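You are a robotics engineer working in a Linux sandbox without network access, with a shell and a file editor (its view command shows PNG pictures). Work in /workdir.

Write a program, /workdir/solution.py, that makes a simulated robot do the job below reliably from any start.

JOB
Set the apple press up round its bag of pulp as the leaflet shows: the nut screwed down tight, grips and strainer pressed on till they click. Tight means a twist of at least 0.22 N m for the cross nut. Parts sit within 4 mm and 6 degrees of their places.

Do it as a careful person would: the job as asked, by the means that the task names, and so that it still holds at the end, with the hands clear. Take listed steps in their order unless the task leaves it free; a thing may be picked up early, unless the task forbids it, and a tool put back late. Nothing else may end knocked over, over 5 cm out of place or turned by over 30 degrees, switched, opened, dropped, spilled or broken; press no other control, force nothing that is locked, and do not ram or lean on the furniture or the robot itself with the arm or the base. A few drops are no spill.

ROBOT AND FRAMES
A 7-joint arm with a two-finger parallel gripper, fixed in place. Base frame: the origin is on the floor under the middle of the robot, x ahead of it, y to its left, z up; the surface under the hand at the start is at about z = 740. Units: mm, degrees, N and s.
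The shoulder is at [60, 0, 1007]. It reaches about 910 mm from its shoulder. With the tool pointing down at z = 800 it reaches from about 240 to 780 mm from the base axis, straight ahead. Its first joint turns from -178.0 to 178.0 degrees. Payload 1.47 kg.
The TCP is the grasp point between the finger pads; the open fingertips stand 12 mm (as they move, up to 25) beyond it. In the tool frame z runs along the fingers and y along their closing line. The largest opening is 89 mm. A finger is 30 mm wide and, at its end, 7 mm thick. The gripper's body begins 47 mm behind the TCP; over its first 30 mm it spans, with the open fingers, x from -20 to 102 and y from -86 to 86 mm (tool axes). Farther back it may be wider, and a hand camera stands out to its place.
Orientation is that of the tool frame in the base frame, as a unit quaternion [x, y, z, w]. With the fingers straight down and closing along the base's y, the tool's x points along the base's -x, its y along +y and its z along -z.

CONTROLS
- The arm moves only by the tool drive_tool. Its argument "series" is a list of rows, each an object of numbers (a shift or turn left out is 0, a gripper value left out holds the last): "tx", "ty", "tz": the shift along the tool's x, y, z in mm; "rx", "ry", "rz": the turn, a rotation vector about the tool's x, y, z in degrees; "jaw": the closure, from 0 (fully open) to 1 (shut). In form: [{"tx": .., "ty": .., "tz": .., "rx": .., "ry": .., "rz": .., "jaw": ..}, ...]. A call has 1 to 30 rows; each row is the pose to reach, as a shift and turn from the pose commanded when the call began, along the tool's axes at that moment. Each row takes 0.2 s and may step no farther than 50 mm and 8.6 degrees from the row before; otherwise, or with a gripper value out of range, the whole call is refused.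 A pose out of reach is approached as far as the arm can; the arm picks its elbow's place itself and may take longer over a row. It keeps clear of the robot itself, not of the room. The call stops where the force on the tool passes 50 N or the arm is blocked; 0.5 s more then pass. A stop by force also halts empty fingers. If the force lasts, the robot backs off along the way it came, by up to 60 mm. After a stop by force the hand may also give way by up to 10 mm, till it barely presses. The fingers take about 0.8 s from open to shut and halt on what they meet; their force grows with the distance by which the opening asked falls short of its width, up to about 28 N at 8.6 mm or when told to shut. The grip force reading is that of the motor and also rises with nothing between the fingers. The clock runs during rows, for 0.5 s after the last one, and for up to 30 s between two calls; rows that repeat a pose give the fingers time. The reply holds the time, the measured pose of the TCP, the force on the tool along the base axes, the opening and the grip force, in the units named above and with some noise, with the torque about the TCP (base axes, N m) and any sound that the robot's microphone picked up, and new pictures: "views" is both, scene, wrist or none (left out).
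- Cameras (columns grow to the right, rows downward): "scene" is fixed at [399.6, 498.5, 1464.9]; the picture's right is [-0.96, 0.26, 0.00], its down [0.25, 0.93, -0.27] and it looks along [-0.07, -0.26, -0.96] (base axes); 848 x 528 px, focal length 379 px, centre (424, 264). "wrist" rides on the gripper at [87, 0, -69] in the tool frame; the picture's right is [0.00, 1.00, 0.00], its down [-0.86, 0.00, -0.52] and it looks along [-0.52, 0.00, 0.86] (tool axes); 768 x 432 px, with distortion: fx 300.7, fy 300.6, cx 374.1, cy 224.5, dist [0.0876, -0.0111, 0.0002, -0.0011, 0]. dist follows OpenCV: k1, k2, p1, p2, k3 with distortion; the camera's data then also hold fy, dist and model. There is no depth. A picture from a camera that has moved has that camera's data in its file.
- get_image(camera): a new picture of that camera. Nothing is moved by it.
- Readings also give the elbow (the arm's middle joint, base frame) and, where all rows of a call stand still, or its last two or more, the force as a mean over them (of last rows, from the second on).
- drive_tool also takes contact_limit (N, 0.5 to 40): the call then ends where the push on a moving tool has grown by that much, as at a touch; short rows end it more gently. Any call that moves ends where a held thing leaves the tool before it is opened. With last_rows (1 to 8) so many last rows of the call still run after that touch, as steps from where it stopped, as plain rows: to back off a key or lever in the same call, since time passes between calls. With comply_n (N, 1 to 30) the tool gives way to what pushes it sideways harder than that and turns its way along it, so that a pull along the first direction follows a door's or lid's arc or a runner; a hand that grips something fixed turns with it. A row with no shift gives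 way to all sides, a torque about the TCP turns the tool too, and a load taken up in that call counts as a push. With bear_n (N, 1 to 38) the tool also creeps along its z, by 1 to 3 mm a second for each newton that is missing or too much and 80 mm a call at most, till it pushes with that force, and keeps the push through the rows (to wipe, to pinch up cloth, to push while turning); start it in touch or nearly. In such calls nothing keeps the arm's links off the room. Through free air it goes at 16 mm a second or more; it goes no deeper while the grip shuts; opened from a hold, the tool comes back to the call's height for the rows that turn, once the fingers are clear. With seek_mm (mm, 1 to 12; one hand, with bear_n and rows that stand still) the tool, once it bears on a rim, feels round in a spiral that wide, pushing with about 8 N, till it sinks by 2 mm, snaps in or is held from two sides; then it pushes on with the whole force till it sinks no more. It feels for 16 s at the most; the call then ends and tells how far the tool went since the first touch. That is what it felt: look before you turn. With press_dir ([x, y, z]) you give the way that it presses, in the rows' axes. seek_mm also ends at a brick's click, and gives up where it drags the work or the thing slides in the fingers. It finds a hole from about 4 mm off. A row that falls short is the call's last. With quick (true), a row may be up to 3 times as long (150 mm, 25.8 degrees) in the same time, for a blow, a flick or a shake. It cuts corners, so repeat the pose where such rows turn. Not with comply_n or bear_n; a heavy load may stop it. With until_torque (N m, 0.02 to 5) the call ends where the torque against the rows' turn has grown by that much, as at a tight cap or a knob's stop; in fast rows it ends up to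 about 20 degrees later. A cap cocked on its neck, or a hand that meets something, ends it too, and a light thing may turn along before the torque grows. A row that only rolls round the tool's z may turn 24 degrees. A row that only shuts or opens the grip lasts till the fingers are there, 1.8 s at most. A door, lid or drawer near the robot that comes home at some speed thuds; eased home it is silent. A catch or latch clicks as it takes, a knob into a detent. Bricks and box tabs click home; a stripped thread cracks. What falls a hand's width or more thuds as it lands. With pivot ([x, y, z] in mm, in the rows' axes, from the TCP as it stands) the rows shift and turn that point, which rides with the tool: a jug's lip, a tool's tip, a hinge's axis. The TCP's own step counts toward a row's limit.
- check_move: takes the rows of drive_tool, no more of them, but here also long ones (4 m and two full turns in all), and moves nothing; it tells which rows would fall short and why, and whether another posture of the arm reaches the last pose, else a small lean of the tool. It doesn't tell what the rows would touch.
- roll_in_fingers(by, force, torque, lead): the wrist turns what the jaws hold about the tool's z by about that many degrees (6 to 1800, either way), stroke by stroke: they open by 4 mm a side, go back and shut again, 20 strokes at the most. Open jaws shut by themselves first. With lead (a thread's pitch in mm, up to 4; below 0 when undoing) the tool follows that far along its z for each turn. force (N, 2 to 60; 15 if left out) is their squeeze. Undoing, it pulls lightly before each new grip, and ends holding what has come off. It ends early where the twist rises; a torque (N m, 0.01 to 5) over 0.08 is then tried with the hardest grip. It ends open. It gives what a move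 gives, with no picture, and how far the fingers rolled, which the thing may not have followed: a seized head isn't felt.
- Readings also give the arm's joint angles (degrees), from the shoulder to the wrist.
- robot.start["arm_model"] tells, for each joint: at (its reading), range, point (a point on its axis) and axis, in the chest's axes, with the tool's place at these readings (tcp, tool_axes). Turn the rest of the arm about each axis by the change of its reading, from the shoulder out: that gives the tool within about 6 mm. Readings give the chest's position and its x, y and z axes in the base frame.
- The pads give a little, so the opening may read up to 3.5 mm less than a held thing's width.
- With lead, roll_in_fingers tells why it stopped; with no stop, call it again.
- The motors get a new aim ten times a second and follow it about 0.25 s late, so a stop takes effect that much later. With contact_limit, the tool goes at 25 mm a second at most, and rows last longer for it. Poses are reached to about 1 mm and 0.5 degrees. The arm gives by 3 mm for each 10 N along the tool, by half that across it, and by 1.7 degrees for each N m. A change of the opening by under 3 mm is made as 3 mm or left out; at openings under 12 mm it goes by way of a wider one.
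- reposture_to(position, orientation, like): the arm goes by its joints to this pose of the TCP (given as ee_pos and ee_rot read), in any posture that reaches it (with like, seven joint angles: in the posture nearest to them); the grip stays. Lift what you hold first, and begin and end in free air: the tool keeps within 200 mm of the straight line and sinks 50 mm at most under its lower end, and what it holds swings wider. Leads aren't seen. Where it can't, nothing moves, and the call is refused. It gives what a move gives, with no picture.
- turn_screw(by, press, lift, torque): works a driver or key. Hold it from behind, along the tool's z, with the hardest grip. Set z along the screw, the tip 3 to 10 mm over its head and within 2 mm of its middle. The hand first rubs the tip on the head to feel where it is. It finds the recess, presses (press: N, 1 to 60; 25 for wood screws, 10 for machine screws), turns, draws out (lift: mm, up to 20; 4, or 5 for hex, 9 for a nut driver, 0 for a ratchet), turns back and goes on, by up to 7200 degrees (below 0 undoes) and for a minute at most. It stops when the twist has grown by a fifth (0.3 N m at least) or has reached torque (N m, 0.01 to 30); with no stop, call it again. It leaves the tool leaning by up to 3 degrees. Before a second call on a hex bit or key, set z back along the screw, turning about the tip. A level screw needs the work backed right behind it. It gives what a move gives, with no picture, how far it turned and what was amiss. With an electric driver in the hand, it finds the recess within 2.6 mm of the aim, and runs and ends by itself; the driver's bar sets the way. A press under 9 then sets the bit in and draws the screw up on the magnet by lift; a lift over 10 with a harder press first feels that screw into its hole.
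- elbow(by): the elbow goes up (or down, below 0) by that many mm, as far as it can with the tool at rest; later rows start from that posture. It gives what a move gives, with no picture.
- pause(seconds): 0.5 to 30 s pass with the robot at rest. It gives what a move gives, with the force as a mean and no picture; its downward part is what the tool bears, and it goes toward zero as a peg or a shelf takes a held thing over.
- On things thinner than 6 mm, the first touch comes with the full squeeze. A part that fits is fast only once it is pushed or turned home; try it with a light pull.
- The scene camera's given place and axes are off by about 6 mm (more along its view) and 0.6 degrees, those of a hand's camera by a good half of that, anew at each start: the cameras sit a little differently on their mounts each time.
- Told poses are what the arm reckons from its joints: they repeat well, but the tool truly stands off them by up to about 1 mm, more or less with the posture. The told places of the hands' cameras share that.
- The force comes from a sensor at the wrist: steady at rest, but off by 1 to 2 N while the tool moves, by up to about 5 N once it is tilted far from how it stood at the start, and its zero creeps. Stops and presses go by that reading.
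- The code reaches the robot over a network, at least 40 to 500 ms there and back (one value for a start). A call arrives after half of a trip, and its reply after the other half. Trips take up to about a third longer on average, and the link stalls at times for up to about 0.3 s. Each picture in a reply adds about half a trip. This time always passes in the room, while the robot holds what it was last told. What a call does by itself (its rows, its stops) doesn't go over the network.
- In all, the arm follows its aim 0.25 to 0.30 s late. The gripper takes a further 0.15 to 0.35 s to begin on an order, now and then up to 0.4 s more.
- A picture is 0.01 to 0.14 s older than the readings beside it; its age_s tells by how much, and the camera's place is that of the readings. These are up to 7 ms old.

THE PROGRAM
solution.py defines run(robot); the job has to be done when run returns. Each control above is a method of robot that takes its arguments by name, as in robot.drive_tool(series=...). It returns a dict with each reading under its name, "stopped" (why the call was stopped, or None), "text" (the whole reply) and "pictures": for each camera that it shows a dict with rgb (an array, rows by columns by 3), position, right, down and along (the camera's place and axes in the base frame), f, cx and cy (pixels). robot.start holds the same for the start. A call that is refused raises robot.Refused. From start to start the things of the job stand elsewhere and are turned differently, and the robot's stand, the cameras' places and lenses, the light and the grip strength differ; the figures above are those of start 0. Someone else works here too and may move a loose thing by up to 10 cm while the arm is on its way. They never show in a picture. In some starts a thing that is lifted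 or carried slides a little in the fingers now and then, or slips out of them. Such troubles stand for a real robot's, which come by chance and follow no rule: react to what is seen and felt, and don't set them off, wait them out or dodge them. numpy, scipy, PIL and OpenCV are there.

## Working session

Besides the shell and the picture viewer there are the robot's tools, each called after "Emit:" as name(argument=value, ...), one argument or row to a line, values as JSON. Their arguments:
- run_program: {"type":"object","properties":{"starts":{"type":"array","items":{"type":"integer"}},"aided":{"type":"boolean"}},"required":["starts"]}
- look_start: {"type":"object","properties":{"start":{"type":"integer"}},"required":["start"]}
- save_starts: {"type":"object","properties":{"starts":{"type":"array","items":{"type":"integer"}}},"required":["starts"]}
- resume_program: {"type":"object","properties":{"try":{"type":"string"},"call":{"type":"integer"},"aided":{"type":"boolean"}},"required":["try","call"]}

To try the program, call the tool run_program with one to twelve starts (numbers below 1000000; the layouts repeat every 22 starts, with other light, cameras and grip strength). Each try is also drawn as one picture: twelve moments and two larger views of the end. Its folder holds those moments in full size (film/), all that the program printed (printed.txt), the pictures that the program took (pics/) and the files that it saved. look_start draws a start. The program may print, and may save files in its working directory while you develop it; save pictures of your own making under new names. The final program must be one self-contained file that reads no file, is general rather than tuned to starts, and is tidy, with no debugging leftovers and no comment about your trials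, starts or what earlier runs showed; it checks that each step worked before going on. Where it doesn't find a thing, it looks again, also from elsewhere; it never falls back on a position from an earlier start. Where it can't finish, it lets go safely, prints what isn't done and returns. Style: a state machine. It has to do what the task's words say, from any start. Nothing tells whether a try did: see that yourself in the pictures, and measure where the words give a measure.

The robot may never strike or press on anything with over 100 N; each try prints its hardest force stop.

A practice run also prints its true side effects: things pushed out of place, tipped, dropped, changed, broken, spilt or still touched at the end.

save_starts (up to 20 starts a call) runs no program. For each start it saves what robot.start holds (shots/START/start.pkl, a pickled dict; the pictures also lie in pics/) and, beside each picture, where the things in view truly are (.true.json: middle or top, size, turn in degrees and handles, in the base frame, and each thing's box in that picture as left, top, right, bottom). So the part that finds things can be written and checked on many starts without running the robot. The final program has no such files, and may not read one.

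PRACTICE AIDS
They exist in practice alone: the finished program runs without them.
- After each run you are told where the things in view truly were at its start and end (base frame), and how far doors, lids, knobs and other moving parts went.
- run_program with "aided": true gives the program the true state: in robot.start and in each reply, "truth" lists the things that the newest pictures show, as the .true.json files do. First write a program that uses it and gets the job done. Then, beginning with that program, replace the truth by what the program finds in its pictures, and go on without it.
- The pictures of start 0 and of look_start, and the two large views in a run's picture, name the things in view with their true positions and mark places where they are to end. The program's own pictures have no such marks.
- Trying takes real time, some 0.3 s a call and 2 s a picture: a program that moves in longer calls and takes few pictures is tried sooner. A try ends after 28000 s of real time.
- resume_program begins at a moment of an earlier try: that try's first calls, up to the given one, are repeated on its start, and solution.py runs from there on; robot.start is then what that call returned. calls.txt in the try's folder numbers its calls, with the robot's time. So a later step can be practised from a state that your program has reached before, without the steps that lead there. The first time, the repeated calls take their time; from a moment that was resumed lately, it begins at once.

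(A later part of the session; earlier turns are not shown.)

Emit:
run_program(
  starts=[174,175,176,177],
  aided=false,
)

```text
start 174: the program ran to its end; ended at 1415 s after 701 calls; force stops 0; side effects: none; picture: runs/060_start174/film.png
truly, at the start (base frame, mm): half plate middle [481.0, -112.0, 758.0], turned -98.0 degrees; half plate middle [604.0, -157.0, 758.0], turned -100.0 degrees; press block middle [351.0, -60.0, 752.0], turned 142.0 degrees; press block middle [307.0, 228.0, 752.0], turned 101.0 degrees; press block middle [334.0, -182.0, 752.0], turned 4.0 degrees; press block middle [388.0, -423.0, 752.0], turned 60.0 degrees; press block middle [360.0, -246.0, 752.0], turned 14.0 degrees; press block middle [340.0, -302.0, 752.0], turned -4.0 degrees; thrust plate middle [576.0, -392.0, 753.0], turned -15.0 degrees; blue juice dish middle [318.0, 363.0, 762.0], turned 110.0 degrees; green basket half middle [740.0, 290.0, 792.0], turned -168.0 degrees; red basket half middle [466.0, 352.0, 792.0], turned 74.0 degrees; basket pin middle [499.0, 533.0, 795.0], turned -90.0 degrees; basket pin middle [554.0, 533.0, 795.0], turned -90.0 degrees; cross nut middle [340.0, 513.0, 755.0], turned -96.0 degrees; outlet strainer middle [445.0, 533.0, 791.0], turned -90.0 degrees
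truly, at the end (base frame, mm): half plate middle [498.0, 99.0, 908.0], turned 90.0 degrees; half plate middle [573.0, 99.0, 908.0], turned -90.0 degrees; press block middle [536.0, 136.0, 930.0], turned 180.0 degrees; press block middle [537.0, 136.0, 962.0], turned 179.0 degrees; press block middle [536.0, 61.0, 930.0], turned 0.0 degrees; press block middle [498.0, 99.0, 946.0], turned -90.0 degrees; press block middle [574.0, 98.0, 946.0], turned 90.0 degrees; press block middle [536.0, 60.0, 962.0], turned 0.0 degrees; thrust plate middle [536.0, 98.0, 987.0], turned 38.0 degrees; blue juice dish middle [371.0, 98.0, 762.0], turned -90.0 degrees; green basket half middle [573.0, 99.0, 862.0], turned -90.0 degrees; red basket half middle [498.0, 99.0, 862.0], turned 90.0 degrees; basket pin middle [535.0, 199.0, 868.0], turned 165.0 degrees; basket pin middle [536.0, 0.0, 868.0], turned 135.0 degrees; cross nut middle [535.0, 98.0, 1020.0], turned 160.0 degrees; outlet strainer middle [397.0, 98.0, 818.0], turned -2.0 degrees
The press is set up.

start 175: the program ran to its end; ended at 1744 s after 737 calls; force stops 0; side effects: none; picture: runs/060_start175/film.png
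truly, at the start (base frame, mm): half plate middle [485.0, -194.0, 758.0], turned -96.0 degrees; half plate middle [597.0, -163.0, 758.0], turned -83.0 degrees; press block middle [344.0, -80.0, 752.0], turned -1.0 degrees; press block middle [312.0, -174.0, 752.0], turned -132.0 degrees; press block middle [295.0, 25.0, 752.0], turned -81.0 degrees; press block middle [361.0, -275.0, 752.0], turned 2.0 degrees; press block middle [386.0, -339.0, 752.0], turned 180.0 degrees; press block middle [469.0, -437.0, 752.0], turned 98.0 degrees; thrust plate middle [584.0, -424.0, 753.0], turned -177.0 degrees; blue juice dish middle [324.0, 217.0, 762.0], turned 21.0 degrees; green basket half middle [587.0, 295.0, 792.0], turned -77.0 degrees; red basket half middle [443.0, 339.0, 792.0], turned 85.0 degrees; basket pin middle [499.0, 483.0, 795.0], turned -90.0 degrees; basket pin middle [554.0, 483.0, 795.0], turned -90.0 degrees; cross nut middle [297.0, 464.0, 755.0], turned -103.0 degrees; outlet strainer middle [445.0, 483.0, 791.0], turned -90.0 degrees
truly, at the end (base frame, mm): half plate middle [498.0, 49.0, 908.0], turned 91.0 degrees; half plate middle [573.0, 50.0, 908.0], turned -89.0 degrees; press block middle [535.0, 10.0, 962.0], turned 2.0 degrees; press block middle [573.0, 50.0, 946.0], turned -90.0 degrees; press block middle [535.0, 87.0, 962.0], turned -178.0 degrees; press block middle [497.0, 48.0, 946.0], turned 91.0 degrees; press block middle [535.0, 11.0, 930.0], turned -179.0 degrees; press block middle [535.0, 87.0, 930.0], turned -179.0 degrees; thrust plate middle [536.0, 48.0, 987.0], turned -130.0 degrees; blue juice dish middle [370.0, 48.0, 762.0], turned 89.0 degrees; green basket half middle [574.0, 50.0, 862.0], turned -90.0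 degrees; red basket half middle [498.0, 50.0, 862.0], turned 90.0 degrees; basket pin middle [535.0, 149.0, 868.0], turned -30.0 degrees; basket pin middle [536.0, -50.0, 868.0], turned 150.0 degrees; cross nut middle [535.0, 48.0, 1020.0], turned 129.0 degrees; outlet strainer middle [397.0, 48.0, 818.0], turned 14.0 degrees
The press is set up.

start 176: the program ran to its end; ended at 1759 s after 712 calls; force stops 0; side effects: none; picture: runs/060_start176/film.png
truly, at the start (base frame, mm): half plate middle [560.0, 166.0, 758.0], turned -46.0 degrees; half plate middle [661.0, 283.0, 758.0], turned -40.0 degrees; press block middle [625.0, -126.0, 752.0], turned -44.0 degrees; press block middle [406.0, 147.0, 752.0], turned 43.0 degrees; press block middle [455.0, 83.0, 752.0], turned 26.0 degrees; press block middle [506.0, 27.0, 752.0], turned 60.0 degrees; press block middle [569.0, -12.0, 752.0], turned 39.0 degrees; press block middle [653.0, -59.0, 752.0], turned -41.0 degrees; thrust plate middle [784.0, 105.0, 753.0], turned 94.0 degrees; blue juice dish middle [199.0, 344.0, 762.0], turned 47.0 degrees; green basket half middle [584.0, 580.0, 792.0], turned 68.0 degrees; red basket half middle [232.0, 512.0, 792.0], turned 116.0 degrees; basket pin middle [117.0, 659.0, 795.0], turned -45.0 degrees; basket pin middle [156.0, 698.0, 795.0], turned -45.0 degrees; cross nut middle [11.0, 684.0, 755.0], turned 72.0 degrees; outlet strainer middle [79.0, 621.0, 791.0], turned -45.0 degrees
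truly, at the end (base frame, mm): half plate middle [478.0, 404.0, 908.0], turned -45.0 degrees; half plate middle [425.0, 351.0, 908.0], turned 135.0 degrees; press block middle [425.0, 404.0, 930.0], turned 44.0 degrees; press block middle [425.0, 405.0, 962.0], turned 45.0 degrees; press block middle [425.0, 351.0, 946.0], turned -46.0 degrees; press block middle [479.0, 405.0, 946.0], turned 134.0 degrees; press block middle [478.0, 351.0, 962.0], turned 45.0 degrees; press block middle [478.0, 351.0, 930.0], turned 45.0 degrees; thrust plate middle [451.0, 378.0, 987.0], turned 132.0 degrees; blue juice dish middle [335.0, 260.0, 762.0], turned -45.0 degrees; green basket half middle [478.0, 404.0, 862.0], turned -45.0 degrees; red basket half middle [425.0, 351.0, 862.0], turned 135.0 degrees; basket pin middle [381.0, 448.0, 868.0], turned 15.0 degrees; basket pin middle [521.0, 307.0, 868.0], turned -165.0 degrees; cross nut middle [451.0, 377.0, 1020.0], turned 175.0 degrees; outlet strainer middle [353.0, 279.0, 818.0], turned 134.0 degrees
The press is set up.

start 177: the program ran to its end; ended at 1391 s after 692 calls; force stops 0; side effects: none; picture: runs/060_start177/film.png
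truly, at the start (base frame, mm): half plate middle [590.0, 162.0, 758.0], turned -43.0 degrees; half plate middle [692.0, 266.0, 758.0], turned -42.0 degrees; press block middle [363.0, 145.0, 752.0], turned -84.0 degrees; press block middle [448.0, 96.0, 752.0], turned 51.0 degrees; press block middle [472.0, 50.0, 752.0], turned 51.0 degrees; press block middle [517.0, 25.0, 752.0], turned 51.0 degrees; press block middle [560.0, -5.0, 752.0], turned 40.0 degrees; press block middle [668.0, -136.0, 752.0], turned -43.0 degrees; thrust plate middle [789.0, 37.0, 753.0], turned -111.0 degrees; blue juice dish middle [284.0, 309.0, 762.0], turned -36.0 degrees; green basket half middle [324.0, 617.0, 792.0], turned -23.0 degrees; red basket half middle [199.0, 534.0, 792.0], turned 135.0 degrees; basket pin middle [117.0, 659.0, 795.0], turned -45.0 degrees; cross nut middle [66.0, 437.0, 755.0], turned -35.0 degrees; outlet strainer middle [79.0, 621.0, 791.0], turned -45.0 degrees; yellow grip middle [738.0, 138.0, 752.0], turned -130.0 degrees
truly, at the end (base frame, mm): half plate middle [477.0, 403.0, 908.0], turned -45.0 degrees; half plate middle [425.0, 350.0, 908.0], turned 135.0 degrees; press block middle [424.0, 403.0, 962.0], turned 45.0 degrees; press block middle [478.0, 403.0, 946.0], turned -45.0 degrees; press block middle [478.0, 349.0, 962.0], turned -135.0 degrees; press block middle [424.0, 349.0, 946.0], turned -45.0 degrees; press block middle [477.0, 349.0, 930.0], turned 45.0 degrees; press block middle [424.0, 403.0, 930.0], turned 45.0 degrees; thrust plate middle [450.0, 376.0, 987.0], turned -68.0 degrees; blue juice dish middle [334.0, 261.0, 762.0], turned -45.0 degrees; green basket half middle [477.0, 404.0, 862.0], turned -45.0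 degrees; red basket half middle [424.0, 350.0, 862.0], turned 135.0 degrees; basket pin middle [381.0, 448.0, 868.0], turned 15.0 degrees; basket pin middle [521.0, 306.0, 868.0], turned -164.0 degrees; cross nut middle [451.0, 377.0, 1020.0], turned -171.0 degrees; outlet strainer middle [353.0, 279.0, 818.0], turned 136.0 degrees
The press is set up.
```

```bash
cd /workdir; cmp solution.py keep/solution_055.py && echo same; cat tmp/ends.py; python3 tmp/ends.py 060; for s in 174 175 176 177; do echo "== $s"; cat runs/060_start$s/printed.txt | head -30; ls runs/060_start$s; tail -n 3 runs/060_start$s/calls.txt | cut -c1-250; done
```

```text
same
import sys,glob,cv2,numpy as np
ims=[]
for d in sorted(glob.glob(f'/workdir/runs/{sys.argv[1]}_start*')):
    if d[-3:] in sys.argv[2:]: continue
    im=cv2.imread(sorted(glob.glob(d+'/film/*'))[-1]);hsv=cv2.cvtColor(im,cv2.COLOR_BGR2HSV)
    m=((hsv[...,0]<5)|(hsv[...,0]>172))&(hsv[...,1]>130)&(hsv[...,2]>110)
    b=cv2.GaussianBlur(m.astype(np.float32),(0,0),12);y,x=np.unravel_index(b.argmax(),b.shape)
    r=int(im.shape[1]*0.125);p=cv2.copyMakeBorder(im,r,r,r,r,cv2.BORDER_CONSTANT)
    c=cv2.resize(p[y:y+2*r,x:x+2*r],(380,380),interpolation=cv2.INTER_CUBIC);cv2.putText(c,d[-3:],(5,22),0,.8,(0,255,255),2);ims.append(c)
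while len(ims)%4: ims.append(np.zeros_like(ims[0]))
cv2.imwrite('/workdir/tmp/a.png',np.vstack([np.hstack(ims[i:i+4]) for i in range(0,len(ims),4)]))
== 174
The press is set up.
calls.txt
film
film.png
pics
printed.txt
solution.py
699 1411.2 s drive_tool
700 1412.0 s drive_tool
701 1414.7 s drive_tool
== 175
The press is set up.
calls.txt
film
film.png
pics
printed.txt
solution.py
735 1739.7 s drive_tool
736 1740.9 s drive_tool
737 1744.2 s drive_tool
== 176
The press is set up.
calls.txt
film
film.png
pics
printed.txt
solution.py
710 1754.3 s drive_tool
711 1755.6 s drive_tool
712 1758.9 s drive_tool
== 177
The press is set up.
calls.txt
film
film.png
pics
printed.txt
solution.py
690 1388.0 s drive_tool
691 1388.8 s drive_tool
692 1391.5 s drive_tool
```

View /workdir/tmp/a.png

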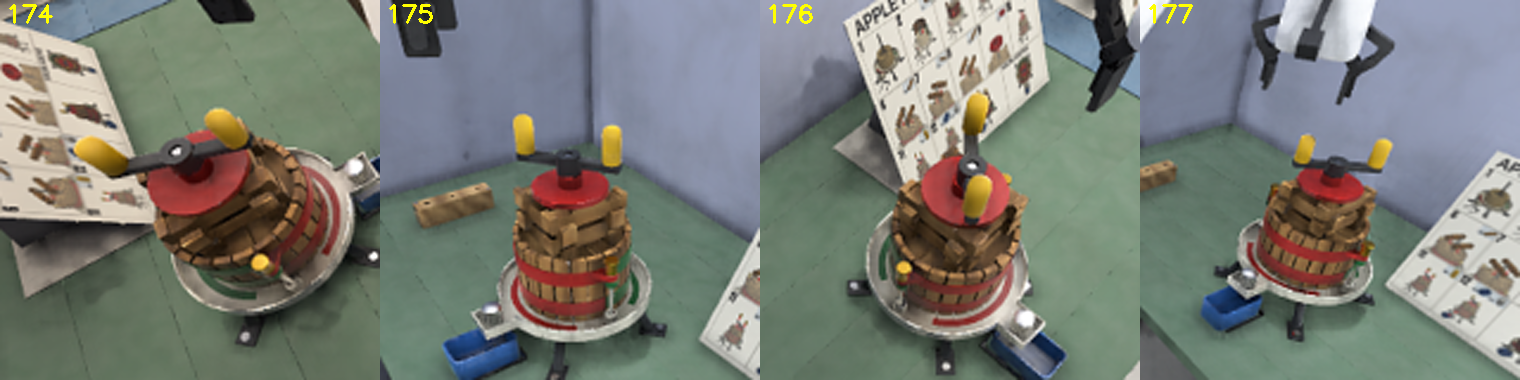

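```bash
cd /workdir; for s in 174 175 176 177; do echo "== $s: pics $(ls runs/060_start$s/pics | grep -c png)"; awk '{c[$4]++} END{for(k in c) printf "%s=%d ",k,c[k]; print ""}' runs/060_start$s/calls.txt; awk '{d=$2-p; if(d>22) printf "%s@%s(+%.0f,%s) ",$1,$2,d,$4; p=$2} END{print ""}' runs/060_start$s/calls.txt; done; grep -n -i -E "0\.38|TIGHT|click" solution.py | head -20; ls -t tmp/*.py | head -12
python3 - <<'E'
import cv2,numpy as np
ims=[cv2.imread(f'/workdir/runs/060_start{s}/film.png') for s in (175,176)]
w=1500
cv2.imwrite('/workdir/tmp/b.png',np.vstack([cv2.resize(i,(w,int(i.shape[0]*w/i.shape[1])),interpolation=cv2.INTER_AREA) for i in ims]))
E
```

```text
== 174: pics 102
get_image=1 drive_tool=648 reposture_to=51 pause=1 
32@86.4(+31,drive_tool) 
== 175: pics 108
get_image=1 drive_tool=681 reposture_to=54 pause=1 
32@99.1(+32,drive_tool) 
== 176: pics 107
get_image=1 drive_tool=657 reposture_to=53 pause=1 
32@101.4(+32,drive_tool) 
== 177: pics 104
get_image=1 drive_tool=640 reposture_to=50 pause=1 
32@85.2(+31,drive_tool) 
1429:STEEPEST, TIGHTEST, FAR, BACK = 72.0, 1.0, 16.0, 36.0
1589:                if least < TIGHTEST:
1596:        if clear < TIGHTEST or len(tools) > 1 and not self.kinematics.can_follow(tools):
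1648:        if misses(part, tools, opening) and self.clearance(tools, opening, joints, [part]) > TIGHTEST:
1649:            return BACK if self.clearance(tools[:1], opening, joints) > TIGHTEST else None
1923:WRIST_END, CRANK, TIGHT, FIRMEST = 168.0, 46.0, 0.38, 44.0
1936:        self.drift, self.trail, self.tight_at = np.eye(4), [], 0.0
1970:        """Whether the arm reaches a pose without folding up tight, and has ample room there and above it."""
2400:            self.tight_at = bearing(part.pose[:2, 0])
2401:        if part.kind == "grip" and wrap(bearing(site.assembly[NUT].pose[:2, 0]) - self.tight_at) > 5:
2428:        """Pushes the nut round by its bar with the shut fingers, slowly as it gets stiff, till it is tight."""
2436:        while self.twist(idle) < TIGHT:
2453:        self.tight_at = bearing(nut.pose[:2, 0])
2457:        """Presses on the part with the shut fingers, harder step by step, till it clicks."""
tmp/ends.py
tmp/sol.py
tmp/stress.py
tmp/e6.py
tmp/d154b.py
tmp/d154.py
tmp/e5.py
tmp/e4.py
tmp/e3.py
tmp/e2.py
tmp/d149.py
tmp/d144b.py
```

View /workdir/tmp/b.png

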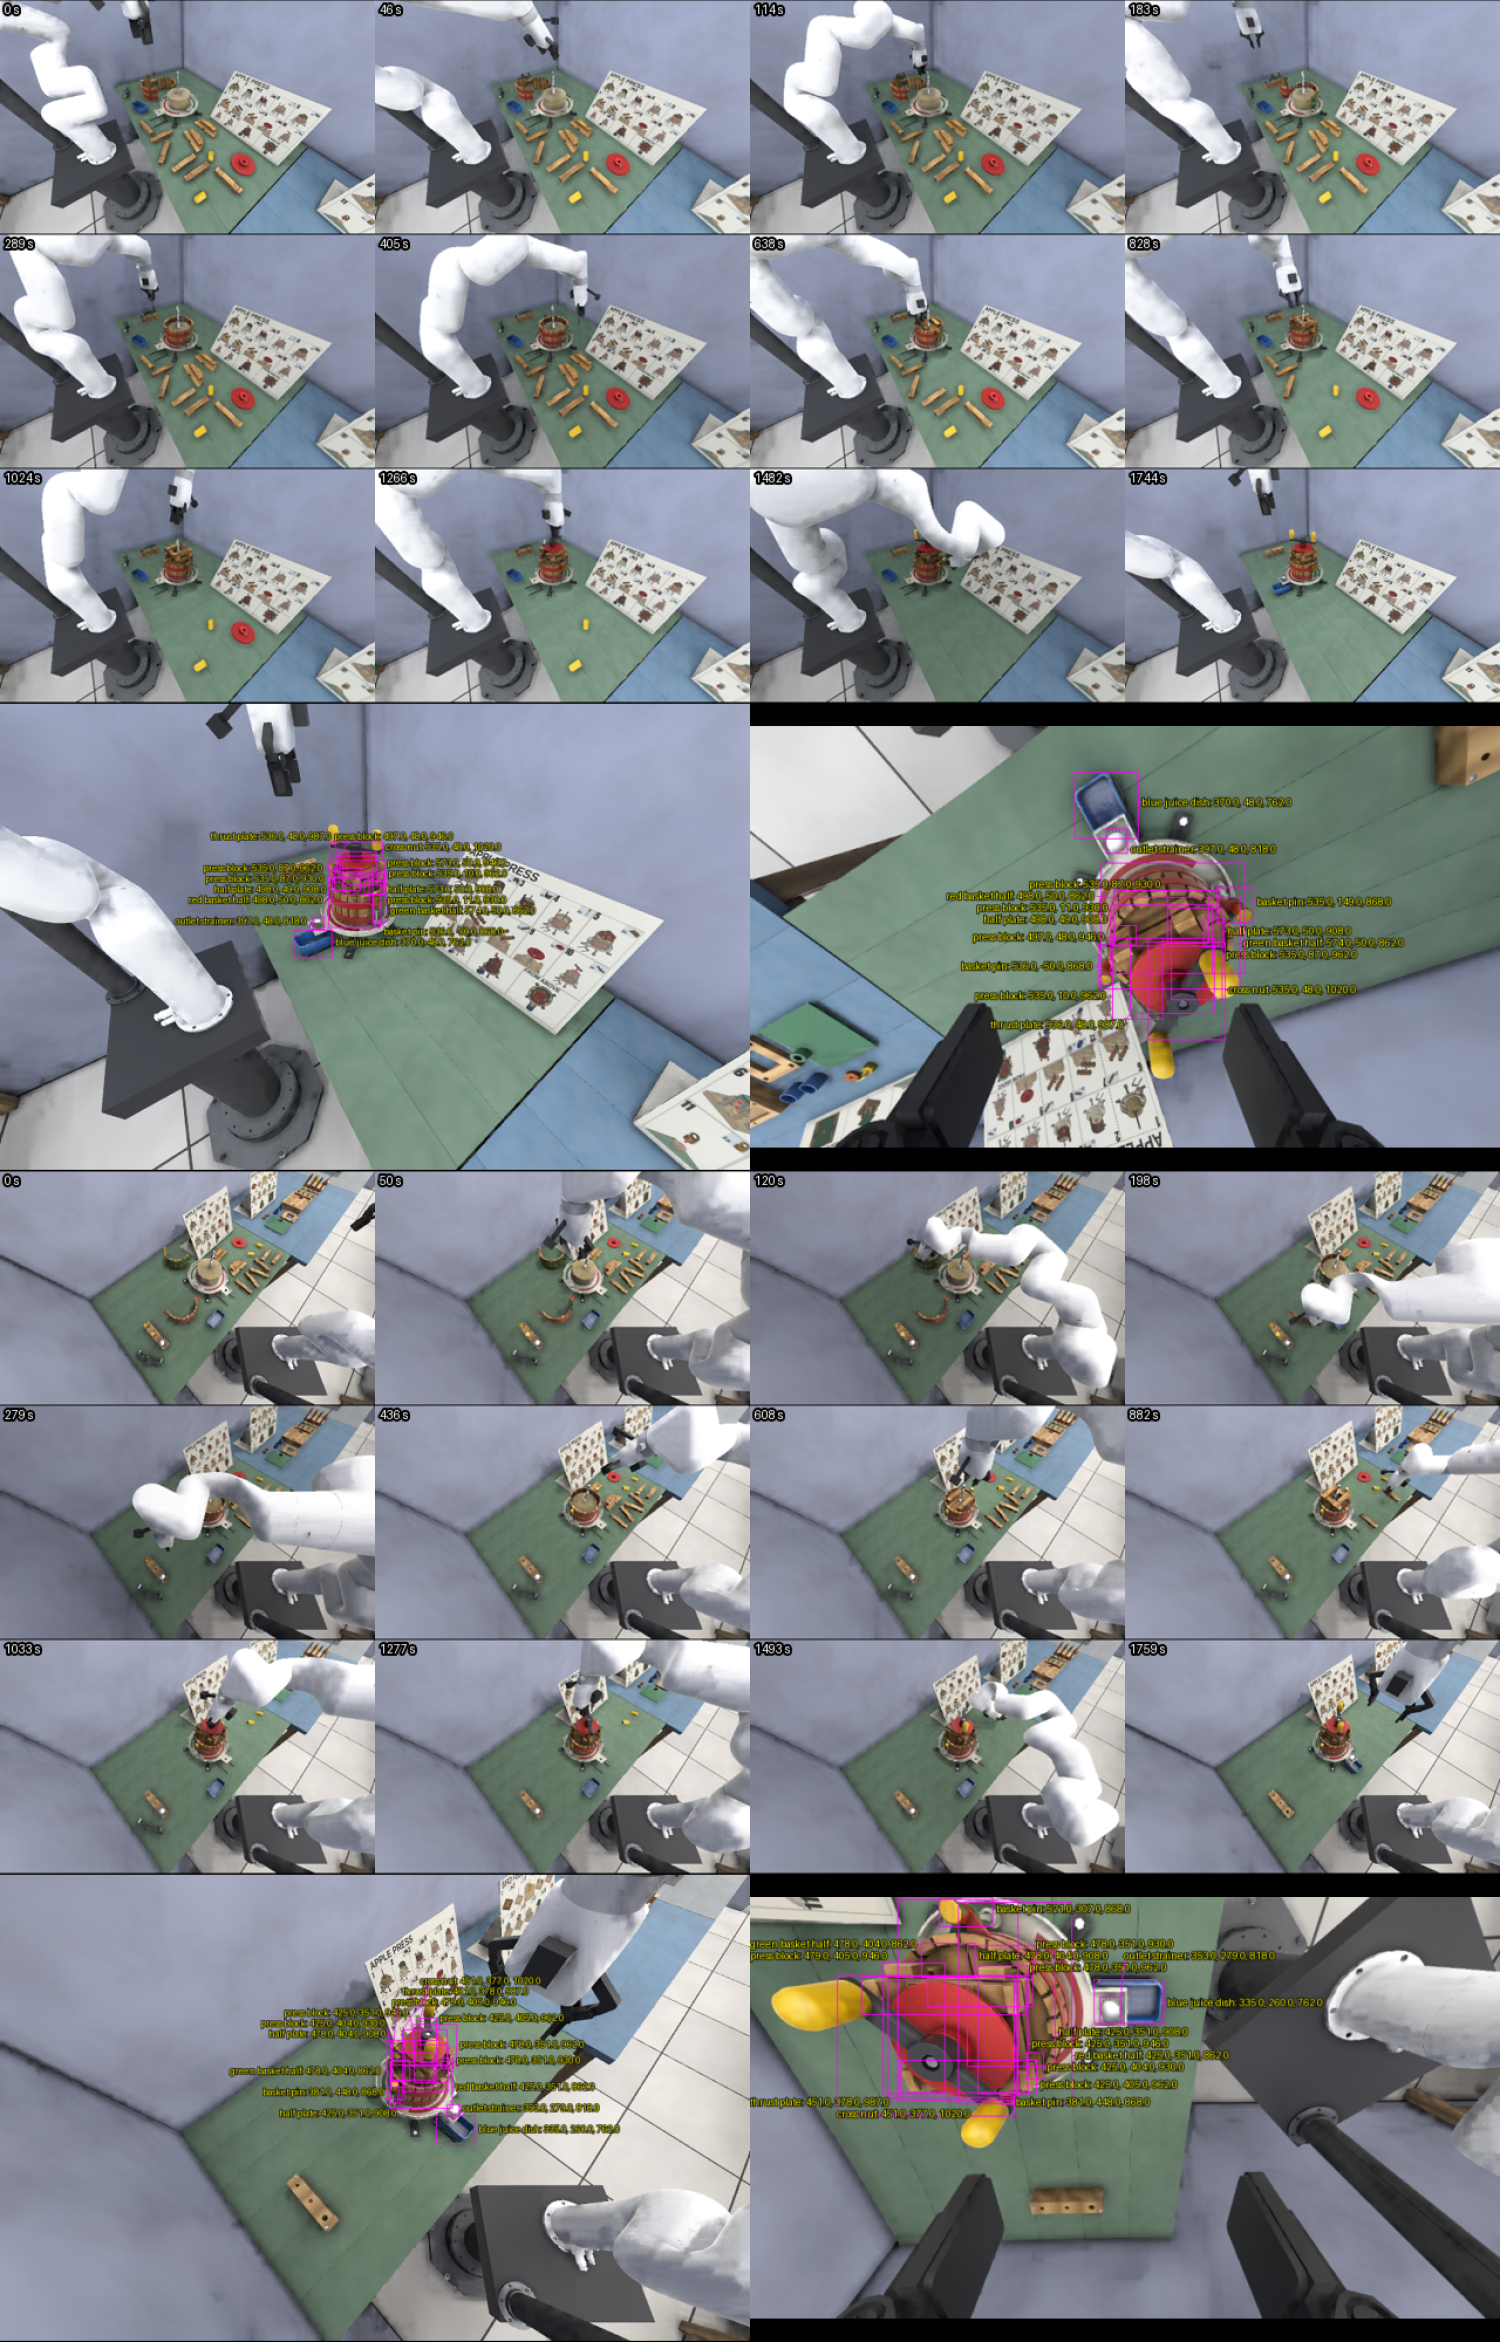

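Emit:
save_starts(
  starts=[900],
)

```text
shots/900: start.pkl, pics/000_scene.true.json, pics/000_wrist.true.json
```

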